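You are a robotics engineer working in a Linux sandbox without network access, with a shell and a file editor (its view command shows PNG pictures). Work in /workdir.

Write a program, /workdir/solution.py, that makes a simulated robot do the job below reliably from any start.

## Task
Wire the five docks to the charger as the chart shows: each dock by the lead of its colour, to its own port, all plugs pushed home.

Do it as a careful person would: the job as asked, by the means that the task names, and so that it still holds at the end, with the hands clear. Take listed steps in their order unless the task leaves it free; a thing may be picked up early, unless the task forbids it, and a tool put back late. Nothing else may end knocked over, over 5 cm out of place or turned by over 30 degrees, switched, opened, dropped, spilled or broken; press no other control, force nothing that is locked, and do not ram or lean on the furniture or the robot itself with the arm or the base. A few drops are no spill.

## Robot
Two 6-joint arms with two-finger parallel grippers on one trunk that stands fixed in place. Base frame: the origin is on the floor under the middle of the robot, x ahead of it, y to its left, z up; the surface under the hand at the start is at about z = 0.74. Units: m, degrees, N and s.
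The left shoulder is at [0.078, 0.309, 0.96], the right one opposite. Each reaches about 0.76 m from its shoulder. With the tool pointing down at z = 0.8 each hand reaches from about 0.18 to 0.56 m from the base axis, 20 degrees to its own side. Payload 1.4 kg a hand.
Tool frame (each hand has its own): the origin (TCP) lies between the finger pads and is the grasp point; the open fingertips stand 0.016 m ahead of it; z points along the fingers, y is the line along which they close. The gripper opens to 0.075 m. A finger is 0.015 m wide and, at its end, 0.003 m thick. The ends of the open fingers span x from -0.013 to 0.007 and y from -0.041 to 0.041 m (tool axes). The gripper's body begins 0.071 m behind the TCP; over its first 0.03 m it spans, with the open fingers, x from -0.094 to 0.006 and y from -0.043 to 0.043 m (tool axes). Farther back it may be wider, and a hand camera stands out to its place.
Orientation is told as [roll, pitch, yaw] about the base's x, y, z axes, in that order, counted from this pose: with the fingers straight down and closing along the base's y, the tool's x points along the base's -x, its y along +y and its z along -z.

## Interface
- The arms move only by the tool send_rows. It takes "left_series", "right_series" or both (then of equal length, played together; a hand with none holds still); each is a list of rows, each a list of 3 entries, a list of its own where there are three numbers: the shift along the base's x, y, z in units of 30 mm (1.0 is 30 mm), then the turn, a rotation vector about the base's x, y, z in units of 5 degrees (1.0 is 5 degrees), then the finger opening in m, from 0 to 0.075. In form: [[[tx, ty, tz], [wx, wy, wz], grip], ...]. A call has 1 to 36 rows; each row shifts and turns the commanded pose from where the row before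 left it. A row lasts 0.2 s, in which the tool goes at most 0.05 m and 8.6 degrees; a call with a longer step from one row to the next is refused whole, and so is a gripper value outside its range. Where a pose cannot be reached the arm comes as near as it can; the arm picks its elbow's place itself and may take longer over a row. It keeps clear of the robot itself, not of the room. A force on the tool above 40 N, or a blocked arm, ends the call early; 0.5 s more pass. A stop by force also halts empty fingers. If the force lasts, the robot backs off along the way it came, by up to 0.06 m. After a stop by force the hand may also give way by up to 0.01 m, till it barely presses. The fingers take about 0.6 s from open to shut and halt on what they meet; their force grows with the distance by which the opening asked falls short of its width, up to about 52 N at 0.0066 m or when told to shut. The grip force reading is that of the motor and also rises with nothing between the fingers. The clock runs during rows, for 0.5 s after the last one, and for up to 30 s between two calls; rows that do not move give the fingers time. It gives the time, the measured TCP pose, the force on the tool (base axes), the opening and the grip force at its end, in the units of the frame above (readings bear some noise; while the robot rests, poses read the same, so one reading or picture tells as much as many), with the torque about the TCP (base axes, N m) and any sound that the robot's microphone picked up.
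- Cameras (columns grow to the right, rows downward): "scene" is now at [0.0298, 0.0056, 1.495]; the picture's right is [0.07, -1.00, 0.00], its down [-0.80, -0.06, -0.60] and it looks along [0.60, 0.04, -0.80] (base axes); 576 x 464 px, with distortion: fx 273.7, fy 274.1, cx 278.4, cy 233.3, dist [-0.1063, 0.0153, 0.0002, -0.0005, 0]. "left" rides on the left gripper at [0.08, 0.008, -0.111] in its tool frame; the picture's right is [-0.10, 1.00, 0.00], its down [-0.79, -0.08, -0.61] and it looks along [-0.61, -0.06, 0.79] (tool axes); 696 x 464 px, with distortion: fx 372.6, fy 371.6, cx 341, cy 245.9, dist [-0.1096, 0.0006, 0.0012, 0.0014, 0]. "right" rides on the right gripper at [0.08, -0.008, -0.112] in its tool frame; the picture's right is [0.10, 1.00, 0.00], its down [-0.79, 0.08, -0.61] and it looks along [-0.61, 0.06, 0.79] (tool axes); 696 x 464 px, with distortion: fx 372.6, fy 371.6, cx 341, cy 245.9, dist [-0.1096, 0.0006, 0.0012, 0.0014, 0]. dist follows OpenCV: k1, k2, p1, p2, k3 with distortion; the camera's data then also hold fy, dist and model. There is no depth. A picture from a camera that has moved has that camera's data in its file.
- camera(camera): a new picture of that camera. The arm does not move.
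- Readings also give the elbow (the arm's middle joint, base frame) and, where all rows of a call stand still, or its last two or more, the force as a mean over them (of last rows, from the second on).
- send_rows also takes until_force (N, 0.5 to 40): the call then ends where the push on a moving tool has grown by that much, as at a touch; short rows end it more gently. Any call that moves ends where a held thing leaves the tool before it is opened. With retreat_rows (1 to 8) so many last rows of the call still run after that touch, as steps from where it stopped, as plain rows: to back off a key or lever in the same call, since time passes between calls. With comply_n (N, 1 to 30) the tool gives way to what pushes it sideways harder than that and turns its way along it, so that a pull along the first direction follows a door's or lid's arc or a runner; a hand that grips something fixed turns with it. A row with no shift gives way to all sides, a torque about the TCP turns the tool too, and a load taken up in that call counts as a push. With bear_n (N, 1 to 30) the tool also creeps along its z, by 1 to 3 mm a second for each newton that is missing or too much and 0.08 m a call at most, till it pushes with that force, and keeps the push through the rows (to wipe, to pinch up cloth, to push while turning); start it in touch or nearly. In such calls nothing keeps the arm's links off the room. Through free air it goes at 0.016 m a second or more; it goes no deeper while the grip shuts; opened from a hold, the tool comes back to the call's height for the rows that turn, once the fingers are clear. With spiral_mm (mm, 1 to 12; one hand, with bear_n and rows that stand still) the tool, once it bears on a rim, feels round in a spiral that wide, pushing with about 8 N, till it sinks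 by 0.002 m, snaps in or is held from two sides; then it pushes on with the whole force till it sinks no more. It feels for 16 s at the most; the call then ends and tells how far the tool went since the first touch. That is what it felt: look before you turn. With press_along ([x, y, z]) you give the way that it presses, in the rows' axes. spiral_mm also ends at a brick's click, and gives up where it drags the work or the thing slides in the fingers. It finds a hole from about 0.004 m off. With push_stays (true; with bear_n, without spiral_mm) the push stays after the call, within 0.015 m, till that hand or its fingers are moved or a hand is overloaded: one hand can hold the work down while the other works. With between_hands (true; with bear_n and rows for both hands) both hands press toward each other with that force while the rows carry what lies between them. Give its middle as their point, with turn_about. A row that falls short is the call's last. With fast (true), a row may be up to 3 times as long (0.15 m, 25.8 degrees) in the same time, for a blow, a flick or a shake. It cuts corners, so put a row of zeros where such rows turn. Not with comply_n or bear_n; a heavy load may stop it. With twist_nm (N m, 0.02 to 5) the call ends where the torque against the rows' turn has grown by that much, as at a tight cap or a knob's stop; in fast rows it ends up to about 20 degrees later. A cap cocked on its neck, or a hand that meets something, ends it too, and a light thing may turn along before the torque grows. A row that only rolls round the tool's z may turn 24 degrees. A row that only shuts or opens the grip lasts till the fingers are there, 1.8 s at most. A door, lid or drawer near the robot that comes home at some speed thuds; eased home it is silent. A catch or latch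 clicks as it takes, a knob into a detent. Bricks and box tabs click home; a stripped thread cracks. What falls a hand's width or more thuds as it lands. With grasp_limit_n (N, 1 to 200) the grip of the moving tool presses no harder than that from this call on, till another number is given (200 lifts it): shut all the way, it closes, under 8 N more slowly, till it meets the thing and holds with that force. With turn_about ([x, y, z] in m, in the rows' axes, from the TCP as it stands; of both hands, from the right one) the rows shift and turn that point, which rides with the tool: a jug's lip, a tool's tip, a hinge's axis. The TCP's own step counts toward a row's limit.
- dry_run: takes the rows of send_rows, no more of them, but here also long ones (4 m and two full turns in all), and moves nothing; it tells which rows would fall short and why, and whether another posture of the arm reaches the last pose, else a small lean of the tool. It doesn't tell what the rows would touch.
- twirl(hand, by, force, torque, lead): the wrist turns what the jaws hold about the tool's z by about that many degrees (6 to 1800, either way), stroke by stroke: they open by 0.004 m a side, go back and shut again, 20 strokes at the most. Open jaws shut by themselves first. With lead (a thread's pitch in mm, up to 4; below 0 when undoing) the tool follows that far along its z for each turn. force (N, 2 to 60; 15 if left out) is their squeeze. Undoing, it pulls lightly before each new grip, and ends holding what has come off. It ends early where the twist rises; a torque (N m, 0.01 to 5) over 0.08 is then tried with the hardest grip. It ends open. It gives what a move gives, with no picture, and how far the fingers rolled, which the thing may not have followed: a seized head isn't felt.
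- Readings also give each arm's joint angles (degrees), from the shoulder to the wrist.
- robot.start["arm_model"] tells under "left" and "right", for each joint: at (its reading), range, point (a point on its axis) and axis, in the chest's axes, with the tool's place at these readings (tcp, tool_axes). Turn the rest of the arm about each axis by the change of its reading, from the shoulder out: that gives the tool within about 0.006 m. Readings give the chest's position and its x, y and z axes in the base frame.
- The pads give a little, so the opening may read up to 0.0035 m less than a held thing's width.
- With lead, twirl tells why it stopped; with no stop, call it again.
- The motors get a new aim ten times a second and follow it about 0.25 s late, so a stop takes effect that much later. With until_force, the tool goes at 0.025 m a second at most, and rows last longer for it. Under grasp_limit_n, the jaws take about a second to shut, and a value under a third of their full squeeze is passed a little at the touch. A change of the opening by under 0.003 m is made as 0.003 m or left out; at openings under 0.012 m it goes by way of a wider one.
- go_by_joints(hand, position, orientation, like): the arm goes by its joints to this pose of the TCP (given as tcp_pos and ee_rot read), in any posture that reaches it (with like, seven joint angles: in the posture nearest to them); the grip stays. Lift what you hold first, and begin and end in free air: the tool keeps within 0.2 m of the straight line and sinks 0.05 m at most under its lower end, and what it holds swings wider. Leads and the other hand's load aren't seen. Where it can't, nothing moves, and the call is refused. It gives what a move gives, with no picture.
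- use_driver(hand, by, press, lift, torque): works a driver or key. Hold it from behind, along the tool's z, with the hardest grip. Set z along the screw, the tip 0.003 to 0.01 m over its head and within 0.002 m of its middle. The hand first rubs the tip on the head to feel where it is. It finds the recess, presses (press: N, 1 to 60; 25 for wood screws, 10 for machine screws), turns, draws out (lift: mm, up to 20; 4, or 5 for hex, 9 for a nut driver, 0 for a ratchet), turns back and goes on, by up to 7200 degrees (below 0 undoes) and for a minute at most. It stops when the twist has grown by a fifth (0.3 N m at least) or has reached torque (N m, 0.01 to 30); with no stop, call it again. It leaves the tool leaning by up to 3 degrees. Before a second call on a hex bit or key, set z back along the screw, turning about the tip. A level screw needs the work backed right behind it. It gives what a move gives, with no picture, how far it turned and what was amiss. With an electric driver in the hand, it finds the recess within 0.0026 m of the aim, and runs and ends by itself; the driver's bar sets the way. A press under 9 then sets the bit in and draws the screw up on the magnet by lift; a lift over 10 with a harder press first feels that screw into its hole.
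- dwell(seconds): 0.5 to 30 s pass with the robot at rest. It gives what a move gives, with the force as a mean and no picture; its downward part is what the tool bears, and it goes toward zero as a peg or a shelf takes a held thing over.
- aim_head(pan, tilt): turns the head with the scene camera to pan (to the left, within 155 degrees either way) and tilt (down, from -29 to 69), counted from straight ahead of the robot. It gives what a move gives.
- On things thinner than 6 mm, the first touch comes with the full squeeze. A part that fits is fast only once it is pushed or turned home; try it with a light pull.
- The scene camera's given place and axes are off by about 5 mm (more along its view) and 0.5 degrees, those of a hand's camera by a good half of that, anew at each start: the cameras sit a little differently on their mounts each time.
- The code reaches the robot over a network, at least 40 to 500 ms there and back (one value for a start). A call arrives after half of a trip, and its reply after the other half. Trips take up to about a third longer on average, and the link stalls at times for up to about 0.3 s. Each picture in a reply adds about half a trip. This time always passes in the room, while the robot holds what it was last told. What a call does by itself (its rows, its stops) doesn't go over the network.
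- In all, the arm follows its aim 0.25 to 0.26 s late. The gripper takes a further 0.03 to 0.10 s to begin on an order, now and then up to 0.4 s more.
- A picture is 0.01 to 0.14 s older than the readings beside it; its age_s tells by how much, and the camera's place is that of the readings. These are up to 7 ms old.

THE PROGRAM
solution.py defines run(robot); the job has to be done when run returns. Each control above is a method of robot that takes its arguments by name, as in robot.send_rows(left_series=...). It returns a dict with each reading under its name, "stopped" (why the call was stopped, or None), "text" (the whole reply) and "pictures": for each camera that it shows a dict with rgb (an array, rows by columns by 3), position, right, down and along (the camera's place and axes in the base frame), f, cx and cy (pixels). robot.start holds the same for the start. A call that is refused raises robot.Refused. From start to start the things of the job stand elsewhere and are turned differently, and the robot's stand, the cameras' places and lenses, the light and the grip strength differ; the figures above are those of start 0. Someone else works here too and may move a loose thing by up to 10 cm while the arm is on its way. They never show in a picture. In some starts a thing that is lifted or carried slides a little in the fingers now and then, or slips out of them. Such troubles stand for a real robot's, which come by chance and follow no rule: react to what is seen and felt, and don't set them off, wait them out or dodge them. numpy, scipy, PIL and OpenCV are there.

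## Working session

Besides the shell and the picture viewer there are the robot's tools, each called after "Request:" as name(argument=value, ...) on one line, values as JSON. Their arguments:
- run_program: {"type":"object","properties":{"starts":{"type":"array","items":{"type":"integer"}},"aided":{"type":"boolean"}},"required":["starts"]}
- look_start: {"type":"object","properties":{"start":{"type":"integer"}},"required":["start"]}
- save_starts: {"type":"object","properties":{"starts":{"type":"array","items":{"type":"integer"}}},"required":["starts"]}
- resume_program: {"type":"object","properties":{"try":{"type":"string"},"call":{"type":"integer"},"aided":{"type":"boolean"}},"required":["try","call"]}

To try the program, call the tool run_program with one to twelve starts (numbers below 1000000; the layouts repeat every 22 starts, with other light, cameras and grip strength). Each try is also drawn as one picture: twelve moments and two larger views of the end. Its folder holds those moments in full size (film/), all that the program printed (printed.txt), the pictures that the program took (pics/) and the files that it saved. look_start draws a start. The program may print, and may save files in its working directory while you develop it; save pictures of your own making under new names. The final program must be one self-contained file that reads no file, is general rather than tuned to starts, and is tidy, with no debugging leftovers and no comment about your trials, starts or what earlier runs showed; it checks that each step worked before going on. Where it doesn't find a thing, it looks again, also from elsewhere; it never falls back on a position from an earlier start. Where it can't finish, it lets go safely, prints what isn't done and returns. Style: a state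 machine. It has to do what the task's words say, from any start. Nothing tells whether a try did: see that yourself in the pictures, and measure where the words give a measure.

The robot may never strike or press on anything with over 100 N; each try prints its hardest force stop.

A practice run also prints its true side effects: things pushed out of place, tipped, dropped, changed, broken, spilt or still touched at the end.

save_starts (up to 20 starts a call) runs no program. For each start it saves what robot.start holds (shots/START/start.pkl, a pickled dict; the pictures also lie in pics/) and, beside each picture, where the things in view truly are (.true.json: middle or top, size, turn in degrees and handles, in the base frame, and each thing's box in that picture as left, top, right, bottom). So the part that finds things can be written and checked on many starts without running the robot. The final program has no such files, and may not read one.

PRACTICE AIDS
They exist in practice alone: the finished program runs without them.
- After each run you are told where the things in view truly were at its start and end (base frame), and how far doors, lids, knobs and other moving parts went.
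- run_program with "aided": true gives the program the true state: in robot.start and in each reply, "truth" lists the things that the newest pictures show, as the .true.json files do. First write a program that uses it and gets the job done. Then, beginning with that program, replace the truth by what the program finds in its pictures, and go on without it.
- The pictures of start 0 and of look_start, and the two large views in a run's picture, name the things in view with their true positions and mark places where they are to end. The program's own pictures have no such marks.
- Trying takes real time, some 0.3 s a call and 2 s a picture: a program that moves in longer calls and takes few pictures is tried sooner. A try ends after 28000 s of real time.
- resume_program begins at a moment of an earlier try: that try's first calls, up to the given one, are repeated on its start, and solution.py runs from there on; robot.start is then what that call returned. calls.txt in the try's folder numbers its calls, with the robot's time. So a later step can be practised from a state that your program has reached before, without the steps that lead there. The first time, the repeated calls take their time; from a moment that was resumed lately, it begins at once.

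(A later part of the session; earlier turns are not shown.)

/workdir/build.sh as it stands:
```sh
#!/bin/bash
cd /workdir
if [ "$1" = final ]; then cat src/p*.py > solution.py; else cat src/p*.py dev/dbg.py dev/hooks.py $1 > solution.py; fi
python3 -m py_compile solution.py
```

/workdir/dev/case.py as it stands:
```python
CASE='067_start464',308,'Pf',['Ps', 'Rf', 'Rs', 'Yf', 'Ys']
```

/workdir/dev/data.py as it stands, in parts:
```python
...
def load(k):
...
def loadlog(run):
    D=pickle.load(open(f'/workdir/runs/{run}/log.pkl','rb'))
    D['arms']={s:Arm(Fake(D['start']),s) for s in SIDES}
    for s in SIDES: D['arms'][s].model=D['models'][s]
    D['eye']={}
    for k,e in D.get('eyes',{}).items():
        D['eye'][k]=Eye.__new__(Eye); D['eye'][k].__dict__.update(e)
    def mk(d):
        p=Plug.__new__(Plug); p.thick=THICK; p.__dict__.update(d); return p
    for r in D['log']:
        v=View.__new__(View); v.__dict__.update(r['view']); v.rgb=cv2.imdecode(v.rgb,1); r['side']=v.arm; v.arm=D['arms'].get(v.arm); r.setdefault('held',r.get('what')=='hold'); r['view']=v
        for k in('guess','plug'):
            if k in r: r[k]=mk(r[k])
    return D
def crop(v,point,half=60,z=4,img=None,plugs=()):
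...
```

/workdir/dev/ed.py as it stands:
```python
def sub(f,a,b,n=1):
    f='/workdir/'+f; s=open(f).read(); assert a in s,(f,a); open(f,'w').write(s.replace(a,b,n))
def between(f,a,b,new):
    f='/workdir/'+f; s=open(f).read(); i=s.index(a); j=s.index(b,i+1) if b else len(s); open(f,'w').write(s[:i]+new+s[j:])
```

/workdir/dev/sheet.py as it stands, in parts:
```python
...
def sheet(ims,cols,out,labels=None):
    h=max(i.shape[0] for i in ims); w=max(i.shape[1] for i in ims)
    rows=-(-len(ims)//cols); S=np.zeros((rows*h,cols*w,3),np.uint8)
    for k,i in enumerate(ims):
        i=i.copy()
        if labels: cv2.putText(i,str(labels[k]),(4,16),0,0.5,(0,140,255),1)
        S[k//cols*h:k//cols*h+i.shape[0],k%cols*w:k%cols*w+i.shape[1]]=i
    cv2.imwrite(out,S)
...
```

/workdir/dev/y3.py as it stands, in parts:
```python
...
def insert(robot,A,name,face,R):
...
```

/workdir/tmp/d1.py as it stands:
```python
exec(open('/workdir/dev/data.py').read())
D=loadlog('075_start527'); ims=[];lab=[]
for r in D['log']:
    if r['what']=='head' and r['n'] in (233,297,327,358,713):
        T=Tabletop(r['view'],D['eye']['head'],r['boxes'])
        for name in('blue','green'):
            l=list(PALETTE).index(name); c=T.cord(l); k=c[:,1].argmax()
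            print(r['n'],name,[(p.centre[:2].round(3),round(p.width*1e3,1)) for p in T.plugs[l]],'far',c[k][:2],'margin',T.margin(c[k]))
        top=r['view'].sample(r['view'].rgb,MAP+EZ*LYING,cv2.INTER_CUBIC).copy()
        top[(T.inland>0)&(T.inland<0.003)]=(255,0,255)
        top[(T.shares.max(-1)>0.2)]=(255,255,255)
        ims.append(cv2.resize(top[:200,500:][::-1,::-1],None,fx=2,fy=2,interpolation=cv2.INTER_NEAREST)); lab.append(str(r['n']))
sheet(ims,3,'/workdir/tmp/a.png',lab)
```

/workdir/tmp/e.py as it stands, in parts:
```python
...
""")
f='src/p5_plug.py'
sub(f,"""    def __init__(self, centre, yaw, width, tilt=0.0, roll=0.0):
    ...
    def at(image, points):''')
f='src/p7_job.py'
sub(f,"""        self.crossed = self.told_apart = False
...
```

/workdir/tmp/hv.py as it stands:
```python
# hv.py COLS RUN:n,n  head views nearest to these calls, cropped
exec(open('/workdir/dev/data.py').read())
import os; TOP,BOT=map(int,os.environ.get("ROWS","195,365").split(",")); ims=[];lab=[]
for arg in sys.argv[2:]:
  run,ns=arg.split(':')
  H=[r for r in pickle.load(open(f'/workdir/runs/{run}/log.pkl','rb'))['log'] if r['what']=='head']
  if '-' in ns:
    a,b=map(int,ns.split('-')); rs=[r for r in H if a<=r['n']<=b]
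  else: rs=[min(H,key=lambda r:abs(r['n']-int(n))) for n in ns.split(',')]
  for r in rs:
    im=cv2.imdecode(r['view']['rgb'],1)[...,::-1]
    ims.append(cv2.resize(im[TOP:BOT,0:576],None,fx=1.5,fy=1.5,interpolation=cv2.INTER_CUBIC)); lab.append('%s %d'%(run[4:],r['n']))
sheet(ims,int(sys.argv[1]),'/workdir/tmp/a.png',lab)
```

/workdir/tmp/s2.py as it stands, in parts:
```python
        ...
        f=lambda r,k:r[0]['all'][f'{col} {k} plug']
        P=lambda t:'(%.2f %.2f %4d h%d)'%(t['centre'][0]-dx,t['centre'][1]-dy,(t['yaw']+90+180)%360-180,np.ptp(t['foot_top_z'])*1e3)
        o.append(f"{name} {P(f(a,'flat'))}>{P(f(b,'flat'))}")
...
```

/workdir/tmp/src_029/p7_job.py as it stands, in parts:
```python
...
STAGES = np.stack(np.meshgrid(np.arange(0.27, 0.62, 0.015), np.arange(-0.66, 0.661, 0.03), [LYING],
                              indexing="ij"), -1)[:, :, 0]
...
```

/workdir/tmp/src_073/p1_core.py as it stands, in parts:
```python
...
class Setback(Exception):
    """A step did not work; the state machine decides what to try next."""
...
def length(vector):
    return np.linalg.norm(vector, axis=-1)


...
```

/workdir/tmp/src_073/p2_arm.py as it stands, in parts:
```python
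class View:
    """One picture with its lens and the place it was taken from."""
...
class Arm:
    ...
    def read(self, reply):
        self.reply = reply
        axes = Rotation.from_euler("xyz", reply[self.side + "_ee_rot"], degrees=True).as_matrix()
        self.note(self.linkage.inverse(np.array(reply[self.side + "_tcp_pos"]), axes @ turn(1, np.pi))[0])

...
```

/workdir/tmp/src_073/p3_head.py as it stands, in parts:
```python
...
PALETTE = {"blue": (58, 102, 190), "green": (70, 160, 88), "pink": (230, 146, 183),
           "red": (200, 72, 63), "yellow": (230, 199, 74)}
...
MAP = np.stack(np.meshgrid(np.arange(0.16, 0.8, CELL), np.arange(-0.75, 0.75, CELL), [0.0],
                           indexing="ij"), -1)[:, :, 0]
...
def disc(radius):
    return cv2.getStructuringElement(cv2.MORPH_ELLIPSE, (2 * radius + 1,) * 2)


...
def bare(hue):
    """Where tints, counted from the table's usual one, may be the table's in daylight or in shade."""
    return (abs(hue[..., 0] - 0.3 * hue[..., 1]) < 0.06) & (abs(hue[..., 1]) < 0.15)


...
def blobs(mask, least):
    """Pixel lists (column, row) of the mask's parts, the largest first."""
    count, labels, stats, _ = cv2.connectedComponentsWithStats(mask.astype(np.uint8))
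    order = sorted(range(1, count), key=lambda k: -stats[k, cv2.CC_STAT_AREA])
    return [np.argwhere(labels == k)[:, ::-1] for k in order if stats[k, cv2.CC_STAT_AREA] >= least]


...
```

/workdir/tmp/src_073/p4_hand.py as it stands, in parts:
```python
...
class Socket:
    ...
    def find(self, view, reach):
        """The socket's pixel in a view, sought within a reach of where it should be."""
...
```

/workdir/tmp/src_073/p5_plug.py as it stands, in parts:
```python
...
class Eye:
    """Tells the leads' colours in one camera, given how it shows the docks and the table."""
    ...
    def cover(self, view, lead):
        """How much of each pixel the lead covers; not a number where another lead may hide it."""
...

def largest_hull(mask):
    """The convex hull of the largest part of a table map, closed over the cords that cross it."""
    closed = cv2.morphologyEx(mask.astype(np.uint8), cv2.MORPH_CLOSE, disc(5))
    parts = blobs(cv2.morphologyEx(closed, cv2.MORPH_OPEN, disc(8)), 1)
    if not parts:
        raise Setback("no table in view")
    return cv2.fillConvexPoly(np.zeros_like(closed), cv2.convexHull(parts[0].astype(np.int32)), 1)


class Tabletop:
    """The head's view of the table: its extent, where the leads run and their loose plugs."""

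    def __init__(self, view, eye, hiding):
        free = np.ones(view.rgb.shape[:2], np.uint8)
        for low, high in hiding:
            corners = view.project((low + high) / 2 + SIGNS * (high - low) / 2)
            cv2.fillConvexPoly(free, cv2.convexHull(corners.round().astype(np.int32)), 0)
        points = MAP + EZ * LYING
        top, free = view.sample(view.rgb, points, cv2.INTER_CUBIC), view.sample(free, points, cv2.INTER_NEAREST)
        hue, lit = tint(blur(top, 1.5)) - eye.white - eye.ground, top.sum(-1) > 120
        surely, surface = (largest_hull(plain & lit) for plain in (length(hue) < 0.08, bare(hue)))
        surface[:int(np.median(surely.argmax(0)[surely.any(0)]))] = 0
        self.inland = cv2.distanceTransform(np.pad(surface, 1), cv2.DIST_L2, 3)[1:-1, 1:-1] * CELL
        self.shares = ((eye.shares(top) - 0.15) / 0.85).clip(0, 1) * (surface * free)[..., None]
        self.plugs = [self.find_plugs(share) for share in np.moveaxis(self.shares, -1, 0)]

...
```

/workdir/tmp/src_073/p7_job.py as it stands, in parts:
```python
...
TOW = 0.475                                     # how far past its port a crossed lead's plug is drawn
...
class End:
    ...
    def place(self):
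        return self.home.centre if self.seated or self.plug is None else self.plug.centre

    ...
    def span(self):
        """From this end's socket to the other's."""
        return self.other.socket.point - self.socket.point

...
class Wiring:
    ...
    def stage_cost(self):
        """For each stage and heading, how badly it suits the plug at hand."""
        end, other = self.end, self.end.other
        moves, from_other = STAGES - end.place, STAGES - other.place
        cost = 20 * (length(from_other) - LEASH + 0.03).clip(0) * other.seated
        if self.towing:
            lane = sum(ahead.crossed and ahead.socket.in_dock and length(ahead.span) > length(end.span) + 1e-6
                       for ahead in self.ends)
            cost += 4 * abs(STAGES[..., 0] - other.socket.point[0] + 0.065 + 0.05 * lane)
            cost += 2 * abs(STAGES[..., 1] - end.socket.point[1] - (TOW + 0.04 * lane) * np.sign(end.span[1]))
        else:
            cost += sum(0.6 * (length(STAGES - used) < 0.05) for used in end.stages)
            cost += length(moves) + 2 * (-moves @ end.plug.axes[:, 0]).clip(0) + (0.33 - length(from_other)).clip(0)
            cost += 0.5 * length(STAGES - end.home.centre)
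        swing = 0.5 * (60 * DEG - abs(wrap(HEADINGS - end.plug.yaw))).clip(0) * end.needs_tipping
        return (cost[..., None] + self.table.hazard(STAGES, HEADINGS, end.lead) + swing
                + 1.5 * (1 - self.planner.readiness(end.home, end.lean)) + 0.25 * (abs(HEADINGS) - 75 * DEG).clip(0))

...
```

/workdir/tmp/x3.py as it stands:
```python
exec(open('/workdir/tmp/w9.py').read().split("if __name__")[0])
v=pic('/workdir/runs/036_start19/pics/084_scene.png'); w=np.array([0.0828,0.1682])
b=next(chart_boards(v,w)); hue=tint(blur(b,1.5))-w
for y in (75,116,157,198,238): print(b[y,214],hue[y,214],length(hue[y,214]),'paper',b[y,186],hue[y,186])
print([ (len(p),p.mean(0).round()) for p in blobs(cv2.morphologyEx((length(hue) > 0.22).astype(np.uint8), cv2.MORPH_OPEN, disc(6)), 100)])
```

```bash
cd /workdir && python3 - <<'E'
import sys; sys.path.insert(0,'dev')
from ed import *
f='src/p5_plug.py'
between(f,'def largest_hull(mask):','class Tabletop:','''def extent(mask):
    """First and last row and column of the rectangle that most of a table map's largest part fills."""
    closed = cv2.morphologyEx(mask.astype(np.uint8), cv2.MORPH_CLOSE, disc(5))
    parts = blobs(cv2.morphologyEx(closed, cv2.MORPH_OPEN, disc(8)), 1)
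    if not parts:
        raise Setback("no table in view")
    part = np.zeros(mask.shape, bool)
    part[parts[0][:, 1], parts[0][:, 0]] = True
    return [int(np.median(bound)) for lines in (part[:, part.any(0)], part[part.any(1)].T)
            for bound in (lines.argmax(0), len(lines) - lines[::-1].argmax(0))]


''')
sub(f,'''        surely, surface = (largest_hull(plain & lit) for plain in (length(hue) < 0.08, bare(hue)))
        surface[:int(np.median(surely.argmax(0)[surely.any(0)]))] = 0
''','''        front, _, right, left = extent(bare(hue) & lit)
        surface = np.zeros(lit.shape, np.uint8)
        surface[max(front, extent((length(hue) < 0.08) & lit)[0]):, right:left] = 1
''')
E
sed -n '/^def extent/,/def cord/p' src/p5_plug.py; cat > tmp/d2.py <<'E'
exec(open('/workdir/dev/data.py').read())
for d in sorted(glob.glob('runs/06[017]_*')+glob.glob('runs/07[25]_*')+glob.glob('runs/05[0-9]_*')):
    try: K=pickle.load(open(d+'/log.pkl','rb')); e=K['eyes']['head']; K['sockets']
    except Exception as ex: continue
    L=[r for r in K['log'] if r['what']=='head']
    if len(L)<3 or 'ground' not in e or 'boxes' not in L[1]: continue
    dy=round((K['sockets'][7]['point'][1]+0.005)/0.05)*0.05; dx=round((K['sockets'][7]['point'][0]-0.565)/0.05)*0.05
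    eye=Eye.__new__(Eye); eye.__dict__.update(e); R=[]
    for r in L[::2][:10]:
        v=View.__new__(View); v.__dict__.update(r['view']); v.rgb=cv2.imdecode(v.rgb,1)
        T=Tabletop(v,eye,r['boxes']); P=MAP[T.inland>0]
        R.append([P[:,0].min()-dx,P[:,1].min()-dy,P[:,1].max()-dy])
    R=np.array(R)
    print(d[5:].replace('_start',':'),'%.2f %.2f'%(dx,dy),'F %.3f %.3f R %.3f %.3f L %.3f %.3f'%tuple(np.c_[R.min(0),R.max(0)].ravel()))
E
python3 tmp/d2.py | sort -k3,3 | paste - -
```

```text
def extent(mask):
    """First and last row and column of the rectangle that most of a table map's largest part fills."""
    closed = cv2.morphologyEx(mask.astype(np.uint8), cv2.MORPH_CLOSE, disc(5))
    parts = blobs(cv2.morphologyEx(closed, cv2.MORPH_OPEN, disc(8)), 1)
    if not parts:
        raise Setback("no table in view")
    part = np.zeros(mask.shape, bool)
    part[parts[0][:, 1], parts[0][:, 0]] = True
    return [int(np.median(bound)) for lines in (part[:, part.any(0)], part[part.any(1)].T)
            for bound in (lines.argmax(0), len(lines) - lines[::-1].argmax(0))]


class Tabletop:
    """The head's view of the table: its extent, where the leads run and their loose plugs."""

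    def __init__(self, view, eye, hiding):
        free = np.ones(view.rgb.shape[:2], np.uint8)
        for low, high in hiding:
            corners = view.project((low + high) / 2 + SIGNS * (high - low) / 2)
            cv2.fillConvexPoly(free, cv2.convexHull(corners.round().astype(np.int32)), 0)
        points = MAP + EZ * LYING
        top, free = view.sample(view.rgb, points, cv2.INTER_CUBIC), view.sample(free, points, cv2.INTER_NEAREST)
        hue, lit = tint(blur(top, 1.5)) - eye.white - eye.ground, top.sum(-1) > 120
        front, _, right, left = extent(bare(hue) & lit)
        surface = np.zeros(lit.shape, np.uint8)
        surface[max(front, extent((length(hue) < 0.08) & lit)[0]):, right:left] = 1
        self.inland = cv2.distanceTransform(np.pad(surface, 1), cv2.DIST_L2, 3)[1:-1, 1:-1] * CELL
        self.shares = ((eye.shares(top) - 0.15) / 0.85).clip(0, 1) * (surface * free)[..., None]
        self.plugs = [self.find_plugs(share) for share in np.moveaxis(self.shares, -1, 0)]

    def cord(self, lead):
052:234 0.00 -0.05 F 0.284 0.284 R -0.700 -0.700 L 0.660 0.662	060:252 0.00 -0.05 F 0.288 0.288 R -0.700 -0.700 L 0.652 0.654
067:494 0.00 -0.05 F 0.284 0.286 R -0.700 -0.700 L 0.658 0.658	067:498 0.00 -0.05 F 0.286 0.286 R -0.700 -0.700 L 0.660 0.660
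052:220 0.00 0.00 F 0.282 0.284 R -0.750 -0.750 L 0.664 0.666	052:224 -0.10 0.00 F 0.290 0.292 R -0.750 -0.750 L 0.664 0.666
052:239 0.00 0.00 F 0.290 0.290 R -0.750 -0.750 L 0.660 0.660	060:242 0.00 0.00 F 0.282 0.284 R -0.750 -0.750 L 0.658 0.658
060:243 -0.05 0.00 F 0.288 0.288 R -0.750 -0.742 L 0.658 0.658	060:247 0.00 0.00 F 0.288 0.288 R -0.750 -0.750 L 0.656 0.658
060:253 0.00 0.00 F 0.288 0.288 R -0.750 -0.750 L 0.658 0.658	060:255 -0.05 0.00 F 0.286 0.286 R -0.750 -0.750 L 0.656 0.656
060:263 -0.10 0.00 F 0.296 0.296 R -0.750 -0.750 L 0.668 0.668	067:308 0.00 0.00 F 0.286 0.286 R -0.750 -0.750 L 0.658 0.658
067:419 -0.05 0.00 F 0.290 0.290 R -0.750 -0.750 L 0.660 0.660	067:451 0.00 0.00 F 0.288 0.288 R -0.750 -0.750 L 0.656 0.656
067:466 -0.10 0.00 F 0.292 0.292 R -0.750 -0.750 L 0.660 0.662	067:495 0.00 0.00 F 0.288 0.288 R -0.750 -0.750 L 0.664 0.664
072:510 -0.10 0.00 F 0.294 0.294 R -0.750 -0.750 L 0.664 0.664	072:511 0.00 0.00 F 0.288 0.288 R -0.750 -0.750 L 0.654 0.654
072:527 -0.10 0.00 F 0.294 0.294 R -0.750 -0.750 L 0.656 0.656	072:532 -0.10 0.00 F 0.294 0.294 R -0.750 -0.750 L 0.662 0.662
072:549 -0.10 0.00 F 0.300 0.300 R -0.750 -0.738 L 0.664 0.664	075:527 -0.10 0.00 F 0.294 0.294 R -0.750 -0.750 L 0.656 0.656
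075:551 -0.05 0.00 F 0.290 0.290 R -0.750 -0.750 L 0.658 0.658	075:554 -0.10 0.00 F 0.294 0.296 R -0.750 -0.750 L 0.660 0.660
075:555 0.00 0.00 F 0.290 0.290 R -0.750 -0.750 L 0.654 0.654	075:561 0.00 0.00 F 0.284 0.286 R -0.750 -0.750 L 0.660 0.660
075:569 0.00 0.00 F 0.286 0.286 R -0.750 -0.750 L 0.660 0.660	075:571 -0.10 0.00 F 0.296 0.296 R -0.750 -0.750 L 0.666 0.666
052:226 -0.05 0.05 F 0.286 0.286 R -0.764 -0.762 L 0.660 0.660	052:229 -0.10 0.05 F 0.294 0.296 R -0.762 -0.762 L 0.666 0.666
067:427 -0.10 0.05 F 0.298 0.300 R -0.760 -0.758 L 0.658 0.658	072:427 -0.10 0.05 F 0.298 0.300 R -0.762 -0.760 L 0.658 0.658
072:512 -0.05 0.05 F 0.288 0.288 R -0.770 -0.768 L 0.656 0.656	072:515 -0.10 0.05 F 0.292 0.292 R -0.764 -0.764 L 0.664 0.664
075:427 -0.10 0.05 F 0.298 0.300 R -0.762 -0.760 L 0.658 0.658	075:559 -0.10 0.05 F 0.294 0.296 R -0.762 -0.760 L 0.662 0.662
052:223 -0.05 0.10 F 0.286 0.286 R -0.766 -0.766 L 0.648 0.648	052:227 -0.05 0.10 F 0.290 0.290 R -0.760 -0.760 L 0.648 0.648
052:235 -0.05 0.10 F 0.288 0.288 R -0.762 -0.760 L 0.648 0.648	052:237 -0.05 0.10 F 0.286 0.286 R -0.762 -0.762 L 0.648 0.648
060:249 -0.05 0.10 F 0.286 0.286 R -0.764 -0.764 L 0.648 0.648	060:260 0.00 0.10 F 0.288 0.288 R -0.760 -0.760 L 0.648 0.648
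060:262 0.00 0.10 F 0.292 0.292 R -0.762 -0.762 L 0.648 0.648	067:103 -0.05 0.10 F 0.288 0.288 R -0.766 -0.766 L 0.648 0.648
067:125 -0.05 0.10 F 0.292 0.292 R -0.850 -0.850 L 0.648 0.648	067:477 -0.05 0.10 F 0.292 0.292 R -0.850 -0.850 L 0.648 0.648
072:513 -0.05 0.10 F 0.288 0.288 R -0.758 -0.758 L 0.648 0.648	075:557 -0.05 0.10 F 0.288 0.288 R -0.762 -0.762 L 0.648 0.648
052:228 -0.05 0.15 F 0.290 0.290 R -0.760 -0.760 L 0.598 0.598	052:236 0.00 0.15 F 0.284 0.284 R -0.762 -0.762 L 0.598 0.598
060:244 0.00 0.15 F 0.284 0.284 R -0.764 -0.764 L 0.598 0.598	060:254 -0.05 0.15 F 0.288 0.288 R -0.766 -0.766 L 0.598 0.598
067:464 0.00 0.15 F 0.288 0.288 R -0.900 -0.900 L 0.598 0.598	072:464 0.00 0.15 F 0.288 0.288 R -0.900 -0.900 L 0.586 0.598
072:508 0.00 0.15 F 0.284 0.284 R -0.766 -0.766 L 0.598 0.598	072:514 -0.05 0.15 F 0.290 0.290 R -0.760 -0.760 L 0.598 0.598
075:552 0.00 0.15 F 0.286 0.286 R -0.760 -0.760 L 0.598 0.598	075:566 0.00 0.15 F 0.286 0.286 R -0.762 -0.762 L 0.598 0.598
```

```bash
cd /workdir && python3 - <<'E'
import sys; sys.path.insert(0,'dev')
from ed import *
f='src/p5_plug.py'
between(f,'def extent(mask):','class Tabletop:','''def largest_part(mask):
    """The largest part of a table map, closed over the cords that cross it, and its convex hull."""
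    closed = cv2.morphologyEx(mask.astype(np.uint8), cv2.MORPH_CLOSE, disc(5))
    parts = blobs(cv2.morphologyEx(closed, cv2.MORPH_OPEN, disc(8)), 1)
    if not parts:
        raise Setback("no table in view")
    part = np.zeros_like(closed)
    part[parts[0][:, 1], parts[0][:, 0]] = 1
    return part, cv2.fillConvexPoly(part.copy(), cv2.convexHull(parts[0].astype(np.int32)), 1)


def first_row(mask):
    """Where most of a mask's columns begin."""
    return int(np.median(mask.argmax(0)[mask.any(0)]))


''')
sub(f,'''        front, _, right, left = extent(bare(hue) & lit)
        surface = np.zeros(lit.shape, np.uint8)
        surface[max(front, extent((length(hue) < 0.08) & lit)[0]):, right:left] = 1
''','''        (_, surely), (part, surface) = (largest_part(plain & lit) for plain in (length(hue) < 0.08, bare(hue)))
        front, surface = max(first_row(surely), first_row(surface)), np.zeros_like(surface)
        surface[front:, first_row(part.T):len(part.T) - first_row(part.T[::-1])] = 1
''')
E
python3 tmp/d2.py | sort -k3,3 | awk '{print $1,$2,$3,$5,$6,$11,$12}' | paste - - - ; python3 tmp/d1.py
```

```text
052:234 0.00 -0.05 0.272 0.278 0.660 0.662	060:252 0.00 -0.05 0.282 0.282 0.652 0.654	067:494 0.00 -0.05 0.272 0.282 0.658 0.658
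067:498 0.00 -0.05 0.282 0.282 0.660 0.660	052:220 0.00 0.00 0.278 0.280 0.664 0.666	052:224 -0.10 0.00 0.282 0.284 0.664 0.666
052:239 0.00 0.00 0.286 0.286 0.660 0.660	060:242 0.00 0.00 0.272 0.280 0.658 0.658	060:243 -0.05 0.00 0.284 0.284 0.658 0.658
060:247 0.00 0.00 0.282 0.284 0.656 0.658	060:253 0.00 0.00 0.284 0.284 0.658 0.658	060:255 -0.05 0.00 0.282 0.284 0.656 0.656
060:263 -0.10 0.00 0.288 0.288 0.668 0.668	067:308 0.00 0.00 0.282 0.282 0.658 0.658	067:419 -0.05 0.00 0.282 0.282 0.660 0.660
067:451 0.00 0.00 0.280 0.284 0.656 0.656	067:466 -0.10 0.00 0.282 0.286 0.660 0.662	067:495 0.00 0.00 0.284 0.284 0.664 0.664
072:510 -0.10 0.00 0.286 0.286 0.664 0.664	072:511 0.00 0.00 0.284 0.286 0.654 0.654	072:527 -0.10 0.00 0.288 0.290 0.656 0.656
072:532 -0.10 0.00 0.282 0.286 0.662 0.662	072:549 -0.10 0.00 0.292 0.292 0.664 0.664	075:527 -0.10 0.00 0.290 0.290 0.656 0.656
075:551 -0.05 0.00 0.286 0.286 0.658 0.658	075:554 -0.10 0.00 0.286 0.288 0.660 0.660	075:555 0.00 0.00 0.288 0.288 0.654 0.654
075:561 0.00 0.00 0.280 0.282 0.660 0.660	075:569 0.00 0.00 0.282 0.282 0.660 0.660	075:571 -0.10 0.00 0.288 0.290 0.666 0.666
052:226 -0.05 0.05 0.280 0.282 0.660 0.660	052:229 -0.10 0.05 0.288 0.288 0.666 0.666	067:427 -0.10 0.05 0.290 0.290 0.658 0.658
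072:427 -0.10 0.05 0.290 0.290 0.658 0.658	072:512 -0.05 0.05 0.282 0.284 0.656 0.656	072:515 -0.10 0.05 0.272 0.280 0.664 0.664
075:427 -0.10 0.05 0.290 0.290 0.658 0.658	075:559 -0.10 0.05 0.288 0.288 0.662 0.662	052:223 -0.05 0.10 0.282 0.282 0.648 0.648
052:227 -0.05 0.10 0.280 0.286 0.648 0.648	052:235 -0.05 0.10 0.284 0.284 0.648 0.648	052:237 -0.05 0.10 0.282 0.282 0.648 0.648
060:249 -0.05 0.10 0.282 0.284 0.648 0.648	060:260 0.00 0.10 0.282 0.284 0.648 0.648	060:262 0.00 0.10 0.284 0.288 0.648 0.648
067:103 -0.05 0.10 0.282 0.284 0.648 0.648	067:125 -0.05 0.10 0.286 0.288 0.648 0.648	067:477 -0.05 0.10 0.288 0.290 0.648 0.648
072:513 -0.05 0.10 0.282 0.284 0.648 0.648	075:557 -0.05 0.10 0.284 0.286 0.648 0.648	052:228 -0.05 0.15 0.286 0.286 0.598 0.598
052:236 0.00 0.15 0.278 0.280 0.598 0.598	060:244 0.00 0.15 0.280 0.282 0.598 0.598	060:254 -0.05 0.15 0.268 0.270 0.598 0.598
067:464 0.00 0.15 0.280 0.282 0.598 0.598	072:464 0.00 0.15 0.280 0.282 0.586 0.598	072:508 0.00 0.15 0.280 0.282 0.598 0.598
072:514 -0.05 0.15 0.282 0.288 0.598 0.598	075:552 0.00 0.15 0.282 0.282 0.598 0.598	075:566 0.00 0.15 0.282 0.282 0.598 0.598
233 blue [(array([0.313, 0.596]), np.float32(17.2)), (array([0.299, 0.138]), np.float32(15.2))] far [0.316 0.614] margin 0.042020004
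233 green [(array([0.263, 0.236]), np.float32(13.6))] far [0.3   0.656] margin 0.0019100001
297 blue [] far [0.306 0.656] margin 0.0019100001
297 green [(array([0.262, 0.261]), np.float32(14.0))] far [0.29  0.656] margin 0.0019100001
327 blue [] far [0.298 0.656] margin 0.0019100001
327 green [(array([0.262, 0.263]), np.float32(13.9))] far [0.288 0.656] margin 0.0019100001
358 blue [] far [0.298 0.656] margin 0.0019100001
358 green [(array([0.262, 0.263]), np.float32(14.2))] far [0.248 0.656] margin 0.0019100001
713 blue [] far [0.3   0.656] margin 0.0019100001
713 green [] far [0.25  0.656] margin 0.0019100001
```

```bash
cd /workdir && sed -n '/^class Eye/,/^class Plug/p' src/p5_plug.py; cat > tmp/d3.py <<'E'
exec(open('/workdir/dev/data.py').read())
D=loadlog('075_start527'); ims=[];lab=[]
for r in D['log']:
    if r['what'] in('top','low') and r['n']<232 and r['lead']==list(PALETTE).index('blue') and 'plug' in r and r['kind']=='flat':
        v=r['view']; c=D['eye'][r['side']].cover(v,r['lead']); p=r['plug']
        ims+=[crop(v,p.centre,45,4),crop(v,p.centre,45,4,img=c)]; lab+=['%s %d w%.1f'%(r['what'],r['n'],p.width*1e3),'']
sheet(ims,4,'/workdir/tmp/a.png',lab)
E
python3 tmp/d3.py
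```

```text
class Eye:
    """Tells the leads' colours in one camera, given how it shows the docks and the table."""

    colours = tint(list(PALETTE.values()))

    def __init__(self, white, ground):
        self.white, self.ground = white, ground - white

    def restored(self, rgb):
        """Sunlight burns pink out to nearly white; gives such pixels their colour back."""
        red, green, blue = np.moveaxis(rgb, -1, 0)
        burnt = (red > 248) & (green > 180) & (green < np.minimum(red - 6.0, blue + 1.0))
        return np.where(burnt[..., None], np.float32(PALETTE["pink"] * np.exp(self.white @ TINT_AXES)), rgb)

    def shares(self, rgb):
        """For each lead, how much of its colour each pixel has."""
        hue, colours = tint(self.restored(rgb)) - self.white - self.ground, self.colours - self.ground
        lean = hue @ colours.T / length(colours)
        return ((lean / length(colours)) * (lean == lean.max(-1, keepdims=True))
                * (lean > length(hue)[..., None] * np.cos(30 * DEG)))

    def masks(self, view):
        """For each lead, the pixels that show it."""
        masks = (self.shares(blur(view.rgb, 0.6)) > 0.42).astype(np.uint8)
        return cv2.morphologyEx(cv2.morphologyEx(masks, cv2.MORPH_OPEN, disc(1)), cv2.MORPH_CLOSE, disc(1))

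    def cover(self, view, lead):
        """How much of each pixel the lead covers; not a number where another lead may hide it."""
        masks = self.masks(view)
        mask, others = masks[..., lead], np.delete(masks, lead, -1).max(-1)
        colour = np.exp(self.colours[lead] @ TINT_AXES)
        weights = (colour - colour.mean()) / np.exp(self.white @ TINT_AXES)
        chroma = self.restored(blur(view.rgb, 0.6)) @ weights.astype(np.float32)
        low, high = cv2.erode(chroma, disc(3)), cv2.dilate(chroma, disc(3))
        edge = (chroma - low) / (high - low + 1e-3)
        cover = np.maximum(cv2.erode(mask, disc(2)), edge * cv2.dilate(mask, disc(1)))
        return np.where(cv2.dilate(cv2.morphologyEx(others, cv2.MORPH_OPEN, disc(2)), disc(2)), np.nan, cover)


class Plug:<string>:40: RuntimeWarning: invalid value encountered in cast
```

View /workdir/tmp/a.png

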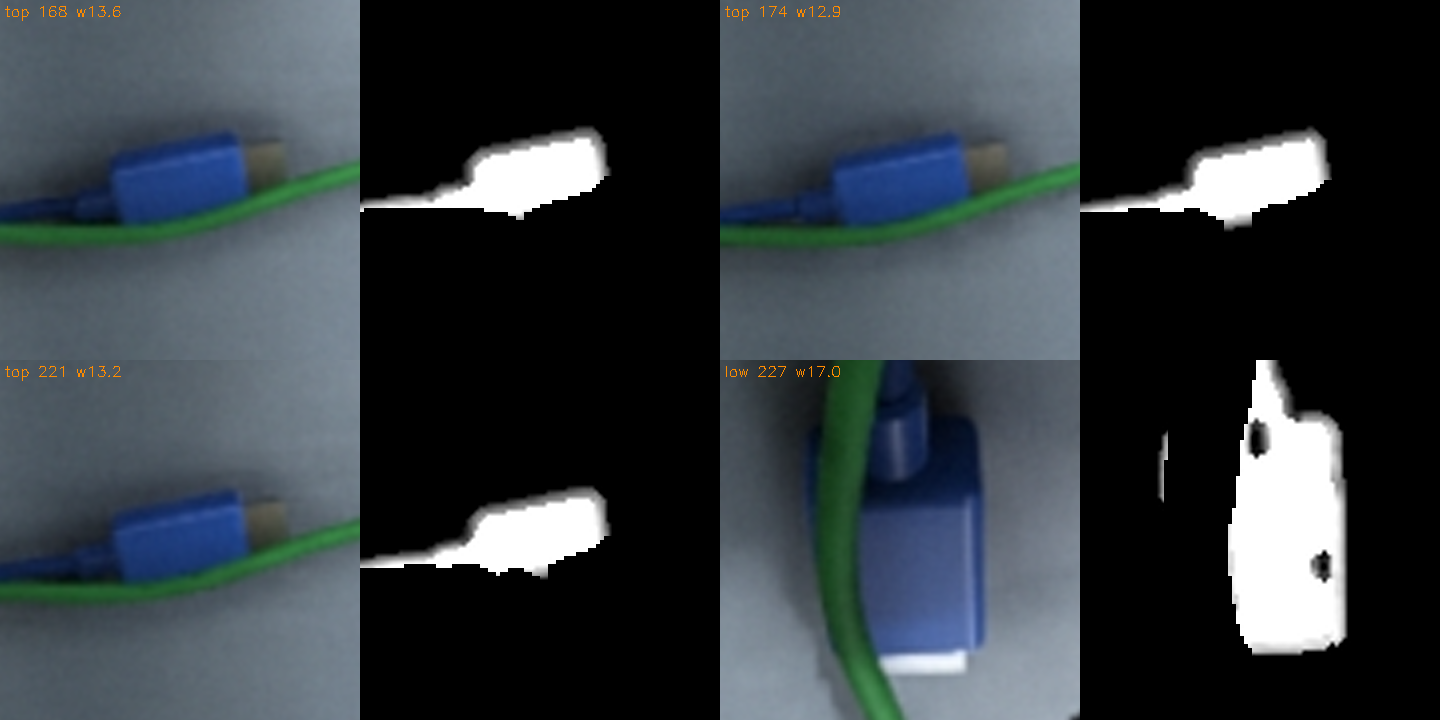

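```bash
cd /workdir && python3 - <<'E'
import pickle,glob,re,numpy as np
for d in sorted(glob.glob('runs/052_*')+glob.glob('runs/06[07]_*')+glob.glob('runs/07[25]_*')):
    try: K=pickle.load(open(d+'/log.pkl','rb')); K['sockets']
    except Exception as e: continue
    L=[r for r in K['log'] if r['what']=='head']
    dy=round((K['sockets'][7]['point'][1]+0.005)/0.05)*0.05; dx=round((K['sockets'][7]['point'][0]-0.565)/0.05)*0.05
    n=int(d.split('start')[1]); s='%02d %s dx %.2f'%(n%22,d[5:],dx)
    say=open(d+'/say.txt').read()
    g=lambda r,k: np.array(r['all'][k]['centre'])-[dx,dy,0] if k in r['all'] else np.full(3,np.nan)
    for a,b in zip(L,L[1:]):
        if g(b,'blue flat plug')[1]-g(a,'blue flat plug')[1]>0.08 and g(b,'blue flat plug')[1]>0.42:
            seg=say[say.index('-- choose #%d'%(a['n']-1)) if '-- choose #%d'%(a['n']-1) in say else say.find('-- choose #%d'%(a['n']-2)):]
            seg=seg[:seg.index('-- set_aside')] if '-- set_aside' in seg else ''
            s+=' Bf %.2f,%.2f Gf %.2f,%.2f moved %.2f %s'%(*g(a,'blue flat plug')[:2],*g(a,'green flat plug')[:2],np.linalg.norm(g(b,'green flat plug')-g(a,'green flat plug')),' '.join(sorted(set(re.findall('FLANKED|COVERED|PINNED',seg)))))
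            break
    print(s)
E
```

```text
00 052_start220 dx 0.00 Bf 0.45,0.22 Gf 0.36,0.54 moved 0.00 
03 052_start223 dx -0.05 Bf 0.43,0.25 Gf 0.37,0.50 moved 0.00 
04 052_start224 dx -0.10 Bf 0.45,0.21 Gf 0.37,0.59 moved 0.00 
06 052_start226 dx -0.05 Bf 0.47,0.04 Gf 0.36,0.58 moved 0.00 FLANKED PINNED
07 052_start227 dx -0.05 Bf 0.45,0.22 Gf 0.34,0.53 moved 0.00 COVERED FLANKED PINNED
08 052_start228 dx -0.05 Bf 0.45,0.21 Gf 0.36,0.48 moved 0.00 
09 052_start229 dx -0.10 Bf 0.39,0.31 Gf 0.37,0.58 moved 0.00 
14 052_start234 dx 0.00 Bf 0.44,0.25 Gf 0.36,0.53 moved 0.00 FLANKED PINNED
15 052_start235 dx -0.05 Bf 0.46,0.20 Gf 0.36,0.59 moved 0.00 PINNED
16 052_start236 dx 0.00 Bf 0.43,0.24 Gf 0.37,0.47 moved 0.00 
17 052_start237 dx -0.05 Bf 0.47,0.03 Gf 0.37,0.58 moved 0.00 
19 052_start239 dx 0.00 Bf 0.43,0.24 Gf 0.37,0.56 moved 0.00 COVERED FLANKED
00 060_start242 dx 0.00 Bf 0.45,0.22 Gf 0.36,0.54 moved 0.00 
01 060_start243 dx -0.05 Bf 0.42,0.24 Gf 0.36,0.57 moved 0.00 COVERED FLANKED PINNED
02 060_start244 dx 0.00 Bf 0.54,0.15 Gf 0.36,0.48 moved 0.00 
05 060_start247 dx 0.00 Bf 0.56,0.17 Gf 0.36,0.57 moved 0.00 
07 060_start249 dx -0.05 Bf 0.45,0.22 Gf 0.35,0.59 moved 0.00 COVERED FLANKED PINNED
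10 060_start252 dx 0.00 Bf 0.42,0.31 Gf 0.37,0.56 moved 0.00 
11 060_start253 dx 0.00 Bf 0.41,0.32 Gf 0.37,0.57 moved 0.00 
12 060_start254 dx -0.05 Bf 0.42,0.24 Gf 0.37,0.54 moved 0.00 PINNED
13 060_start255 dx -0.05 Bf 0.43,0.28 Gf 0.36,0.57 moved 0.00 
18 060_start260 dx 0.00 Bf 0.43,0.26 Gf 0.36,0.53 moved 0.01 
20 060_start262 dx 0.00 Bf 0.42,0.25 Gf 0.37,0.53 moved 0.00 
21 060_start263 dx -0.10 Bf 0.39,0.30 Gf 0.37,0.56 moved 0.00 FLANKED
15 067_start103 dx -0.05 Bf 0.46,0.20 Gf 0.36,0.59 moved 0.00 PINNED
15 067_start125 dx -0.05 Bf 0.46,0.20 Gf 0.36,0.59 moved 0.00 PINNED
00 067_start308 dx 0.00 Bf 0.45,0.22 Gf 0.36,0.54 moved 0.00 
01 067_start419 dx -0.05 Bf 0.42,0.24 Gf 0.36,0.57 moved 0.00 FLANKED PINNED
09 067_start427 dx -0.10 Bf 0.39,0.31 Gf 0.18,0.21 moved 0.00 
11 067_start451 dx 0.00 Bf 0.41,0.32 Gf 0.37,0.57 moved 0.00 
02 067_start464 dx 0.00 Bf 0.54,0.15 Gf 0.37,0.54 moved 0.00 
04 067_start466 dx -0.10 Bf 0.45,0.21 Gf 0.36,0.60 moved 0.00 
15 067_start477 dx -0.05 Bf 0.46,0.20 Gf 0.36,0.59 moved 0.00 PINNED
10 067_start494 dx 0.00 Bf 0.42,0.31 Gf 0.38,0.56 moved 0.00 
11 067_start495 dx 0.00 Bf 0.41,0.32 Gf 0.36,0.57 moved 0.00 
14 067_start498 dx 0.00 Bf 0.44,0.25 Gf 0.36,0.53 moved 0.00 FLANKED PINNED
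09 072_start427 dx -0.10 Bf 0.39,0.31 Gf 0.08,0.42 moved 0.00 
02 072_start464 dx 0.00 Bf 0.55,0.15 Gf 0.37,0.53 moved 0.00 
02 072_start508 dx 0.00 Bf 0.54,0.15 Gf 0.36,0.47 moved 0.00 
04 072_start510 dx -0.10 Bf 0.41,0.24 Gf 0.38,0.60 moved 0.00 
05 072_start511 dx 0.00 Bf 0.56,0.17 Gf 0.37,0.57 moved 0.00 
06 072_start512 dx -0.05 Bf 0.54,0.09 Gf 0.36,0.58 moved 0.00 FLANKED PINNED
07 072_start513 dx -0.05 Bf 0.45,0.22 Gf 0.36,0.59 moved 0.00 
08 072_start514 dx -0.05 Bf 0.45,0.21 Gf 0.36,0.54 moved 0.00 
09 072_start515 dx -0.10 Bf 0.39,0.31 Gf 0.37,0.58 moved 0.00 
21 072_start527 dx -0.10 Bf 0.39,0.30 Gf 0.37,0.57 moved 0.11 FLANKED
04 072_start532 dx -0.10 Bf 0.41,0.24 Gf 0.37,0.63 moved 0.00 
21 072_start549 dx -0.10 Bf 0.39,0.30 Gf 0.38,0.57 moved 0.00 
09 075_start427 dx -0.10 Bf 0.39,0.31 Gf 0.39,0.54 moved 0.00 FLANKED PINNED
21 075_start527 dx -0.10 Bf 0.39,0.30 Gf 0.37,0.57 moved 0.14 FLANKED
01 075_start551 dx -0.05 Bf 0.42,0.24 Gf 0.37,0.57 moved 0.00 COVERED FLANKED PINNED
02 075_start552 dx 0.00 Bf 0.54,0.15 Gf 0.37,0.51 moved 0.00 PINNED
04 075_start554 dx -0.10 Bf 0.45,0.21 Gf 0.37,0.60 moved 0.00 
05 075_start555 dx 0.00 Bf 0.56,0.17 Gf 0.37,0.57 moved 0.00 
07 075_start557 dx -0.05 Bf 0.45,0.22 Gf 0.38,0.56 moved 0.00 
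09 075_start559 dx -0.10 Bf 0.39,0.31 Gf 0.37,0.57 moved 0.00 
11 075_start561 dx 0.00 Bf 0.41,0.32 Gf 0.38,0.58 moved 0.00 COVERED FLANKED
16 075_start566 dx 0.00 Bf 0.43,0.24 Gf 0.36,0.53 moved 0.00 
19 075_start569 dx 0.00 Bf 0.43,0.24 Gf 0.36,0.56 moved 0.00 
21 075_start571 dx -0.10 Bf 0.42,0.23 Gf 0.37,0.55 moved 0.00 
```

```bash
cd /workdir && python3 - <<'E'
import sys; sys.path.insert(0,'dev')
from ed import *
f='src/p7_job.py'
sub(f,'''            cost += 2 * abs(STAGES[..., 1] - end.socket.point[1] - (TOW + 0.04 * lane) * np.sign(end.span[1]))
''','''            cost += 2 * abs(STAGES[..., 1] - end.socket.point[1] - (TOW + 0.04 * lane) * np.sign(end.span[1]))
            cost += sum(10 * (0.035 - abs(STAGES[..., 0] - later.place[0])).clip(0)
                        for later in self.ends if later.needs_tow and later is not end)
''')
E
cat dev/mkcase.py dev/resume.py dev/x3.py; python3 dev/mkcase.py 075_start527 295 c527 && ./build.sh "dev/resume.py dev/x3.py dev/case.py"; cat dev/case.py | cut -c1-200 | head
```

```text
# mkcase.py RUN N NAME : writes dev/case.py with the ends released before call N
import sys,re
run,n,name=sys.argv[1],int(sys.argv[2]),sys.argv[3]
seat=set()
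for l in open(f'/workdir/runs/{run}/say.txt'):
    m=re.match(r'-- (\w+) #(\d+) t=\d+ (\w\w)',l)
    if m and int(m[2])>n: break
    if m and m[1]=='release': seat.add(m[3])
    if m and m[1] in('grasp','locate'): seat.discard(m[3])
open('/workdir/dev/case.py','w').write(f"CASE={run!r},{n},{name!r},{sorted(seat)}\n"); print(sorted(seat))

def restore(robot,run,n):
    """a Wiring as it stood at call n of a run"""
    D=pickle.load(open(f'/workdir/runs/{run}/log.pkl','rb')); now=robot.start
    R=Rec(robot); R.start=D['start']; R.n=n; w=Dev(R)
    for a in w.arms:
        a.model=D['models'][a.side]; a.read(now); a.slack=np.zeros(6); a.command=a.q.copy(); a.adrift=True
        a.grip=0.0 if a.width<0.02 else a.width
        if 'friction' in D: a.friction.__dict__.update(D['friction'][a.side])
    w.eyes={}
    for k,e in D['eyes'].items():
        eye=Eye.__new__(Eye); eye.__dict__.update(e); w.eyes[{a.side:a for a in w.arms}.get(k,k)]=eye
    w.survey=s=Survey.__new__(Survey); s.sockets=[]
    for d in D['sockets']:
        k=Socket(d['point'],d['in_dock']); k.face=d['face']; m=k.face[58:63,k.face.shape[1]//2:].mean(0); k.round=k.in_dock and m[9:12].mean()<m[:3].mean()/2; s.sockets.append(k)
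    s.docks,s.ports=s.sockets[:5],s.sockets[5:]
    h=[r for r in D['log'] if r['what']=='head'][0]['view']; s.mount=np.r_[spin_between(np.eye(3),np.eye(3))+Rotation.from_matrix(h['told'][1].T@h['axes']).as_rotvec(),(h['origin']-h['told'][0])@h['told'][1]]
    feet=np.array([k.point for k in s.sockets])-EZ*(SOCKET_HEIGHT-TABLE)
    w.fixtures=fixture_boxes(s.feet); w.planner=Planner(w.arms,w.fixtures)
    P=np.array([k.point for k in s.sockets]); c=P[7]-S0[7]; w.S=S0+np.r_[np.round(c[:2]/.05)*.05,0]
    for dock,(name,port) in enumerate(zip('blue green pink yellow red'.split(),(1,0,3,2,4))):
        lead=dock if 'colours' in D['eyes']['head'] else list(PALETTE).index(name)
        f=End(lead,'flat',s.ports[port],f"the {name} lead's charger plug"); m=End(lead,'small',s.docks[dock],f"the {name} lead's dock plug")
        f.other,m.other=m,f; w.ends+=[f,m]
    w.by={nm(e):e for e in w.ends}; w.D=D
    return w
def in_hand(w,name,n):
    r=min((r for r in w.D['log'] if r['what']=='hold'),key=lambda r:abs(r['n']-n)); arm={a.side:a for a in w.arms}[r['view']['arm']]
    p=Plug.__new__(Plug); p.__dict__.update(r['plug']); w.end=w.by[name]; w.end.other.seated=True
    tcp,axes=r['view']['tool']; w.hold=Hold(p,(tcp,axes)); w.hold.pitch=w.hold.first_pitch=np.arccos(-(axes.T@p.axes[:,2])[2])
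    w.grip=Grip(arm,PUSH_PITCH); w.rounds=0; w.taken=(arm,tcp,axes); return arm

def run(robot):
    RUN,N,NAME,SEAT=CASE
    w=restore(robot,RUN,N); w.t0=time.time()
    for a in w.arms: a.settle()
    for k in SEAT: w.by[k].seated=True
    w.head_pose=None; w.LIMIT=9999
    for name in 'choose locate tell_apart search plan grasp set_aside tug carry align push release recover finish inspect reseat'.split():
        setattr(w,name,w.logged(name,getattr(w,name)))
    state=w.choose; e=w.by[NAME]
    while state and not e.seated and e.tries<14:
        try: state=state()
        except w.troubles: state=w.recover
    pickle.dump(dict(log=LOG,models={a.side:a.model for a in w.arms},start=w.D['start'],eyes=w.D['eyes']),open('log.pkl','wb'))
['Bs', 'Pf', 'Ps', 'Rf', 'Rs', 'Yf', 'Ys']
CASE='075_start527',295,'c527',['Bs', 'Pf', 'Ps', 'Rf', 'Rs', 'Yf', 'Ys']
```

```bash
cd /workdir && python3 dev/mkcase.py 075_start527 295 Bf && ./build.sh "dev/resume.py dev/x3.py dev/case.py"
```

```text
['Bs', 'Pf', 'Ps', 'Rf', 'Rs', 'Yf', 'Ys']
```

Request:
resume_program(try="075_start527", call=295, aided=true)

```text
start 527: the program ran to its end; ended at 966 s after 131 calls; force stops 0; side effects: none; picture: runs/076_start527/film.png
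truly, at the start (base frame, m): blue lead middle [0.322, 0.057, 0.742]; blue flat plug middle [0.285, 0.299, 0.745], turned 7.0 degrees; blue small plug middle [0.353, -0.186, 0.745], turned -176.0 degrees; green lead middle [0.229, -0.109, 0.742]; green flat plug middle [0.224, 0.137, 0.745], turned 1.0 degrees; green small plug middle [0.234, -0.353, 0.745], turned -179.0 degrees; pink lead middle [0.367, -0.062, 0.742]; pink flat plug middle [0.381, 0.184, 0.745], turned -3.0 degrees; pink small plug middle [0.355, -0.308, 0.745], turned 176.0 degrees; yellow lead middle [0.307, 0.013, 0.743]; yellow flat plug middle [0.333, 0.255, 0.745], turned -5.0 degrees; yellow small plug middle [0.279, -0.229, 0.745], turned 174.0 degrees; red lead middle [0.3, -0.09, 0.744]; red flat plug middle [0.302, 0.15, 0.748], turned -6.0 degrees; red small plug middle [0.293, -0.329, 0.745], turned 174.0 degrees; cordless flosser middle [0.433, 0.29, 0.881], turned -90.0 degrees
truly, at the end (base frame, m): blue lead middle [0.334, 0.201, 0.765]; blue flat plug middle [0.451, 0.031, 0.774], turned -90.0 degrees; green lead middle [0.346, 0.247, 0.746]; green small plug middle [0.246, 0.187, 0.745], turned 53.0 degrees; pink lead middle [0.337, -0.12, 0.753]; pink flat plug middle [0.451, -0.041, 0.774], turned -90.0 degrees; pink small plug middle [0.451, -0.25, 0.774], turned -90.0 degrees; yellow lead middle [0.348, -0.189, 0.756]; yellow flat plug middle [0.451, -0.005, 0.774], turned -90.0 degrees; yellow small plug middle [0.37, -0.389, 0.774], turned -92.0 degrees; red lead middle [0.349, -0.273, 0.758]; red flat plug middle [0.451, -0.077, 0.774], turned -89.0 degrees; red small plug middle [0.37, -0.479, 0.774], turned -91.0 degrees; cordless nail buffer middle [0.433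, -0.48, 0.861], turned -90.0 degrees; charging chart middle [0.702, -0.048, 0.873], turned -79.0 degrees; cordless foot file middle [0.433, -0.39, 0.86], turned -90.0 degrees
the blue lead's charger plug is home
```

```bash
cd /workdir && python3 dev/brief.py 076_start527 | cut -c1-260; ROWS=170,370 python3 tmp/hv.py 2 076_start527:290-430
```

```text
Gs #300 notseen x2 true [0.26, 0.263, 0.745] search#304 tug#304 piece [0.296 0.639] left 28 to [0.33 0.36] land [-2.4 -0.4 1.5] fixed
Gs #318 tell_apart#320
Gf #324 at [0.356 0.389] yaw -32 w 15.1 h20 COVERED FLANKED PINNED
Bf #326 notseen x2 true [0.317, 0.703, 0.604] search#330 tug#330 piece [0.32 0.638] left 0 to [0.315 0.45] land [-2 0.2 4.5] fixed !! SETBACK the fingers closed to 0.0 m on the cord of Bf recover#336
Bf #340 notseen x2 true [0.318, 0.7, 0.6] search#344 tug#344 piece [0.319 0.618] left 0 to [0.315 0.45] land [-2.6 -2.8 1.2] fixed
Gf #358 at [0.356 0.389] yaw -32 w 15.0 h20 COVERED FLANKED PINNED
Bf #360 at [0.356 0.508] yaw -102 w 15.4 h15 grip left -12 flip stage [0.27 0.06] -105 low 0.01 0.0162
Bf #372 at [0.252 0.083] yaw -14 w 14.8 h19 grip left 0 stage [0.315 0.03] -75 ROLL on its side 75 low 0.03 0.0101
Bf #384 at [0.317 0.043] yaw -38 w 12.3 ttilt 2 h18 grip left 15 stage [0.375 0.03] 0 tip-1 ROLL on its side 90 low 0.02 0.0101
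Bf #396 at [0.367 0.026] yaw -19 w 11.1 ttilt 2 h18 grip left 15 stage [0.42 0.06] -75 tip1 ROLL on its side 90 low 0.02 0.0099
Bf #408 at [0.418 0.07] yaw -64 w 15.7 grip left 43 low 0.01 0.0161 align#418 [0.5 -0.3] push *snap 
```

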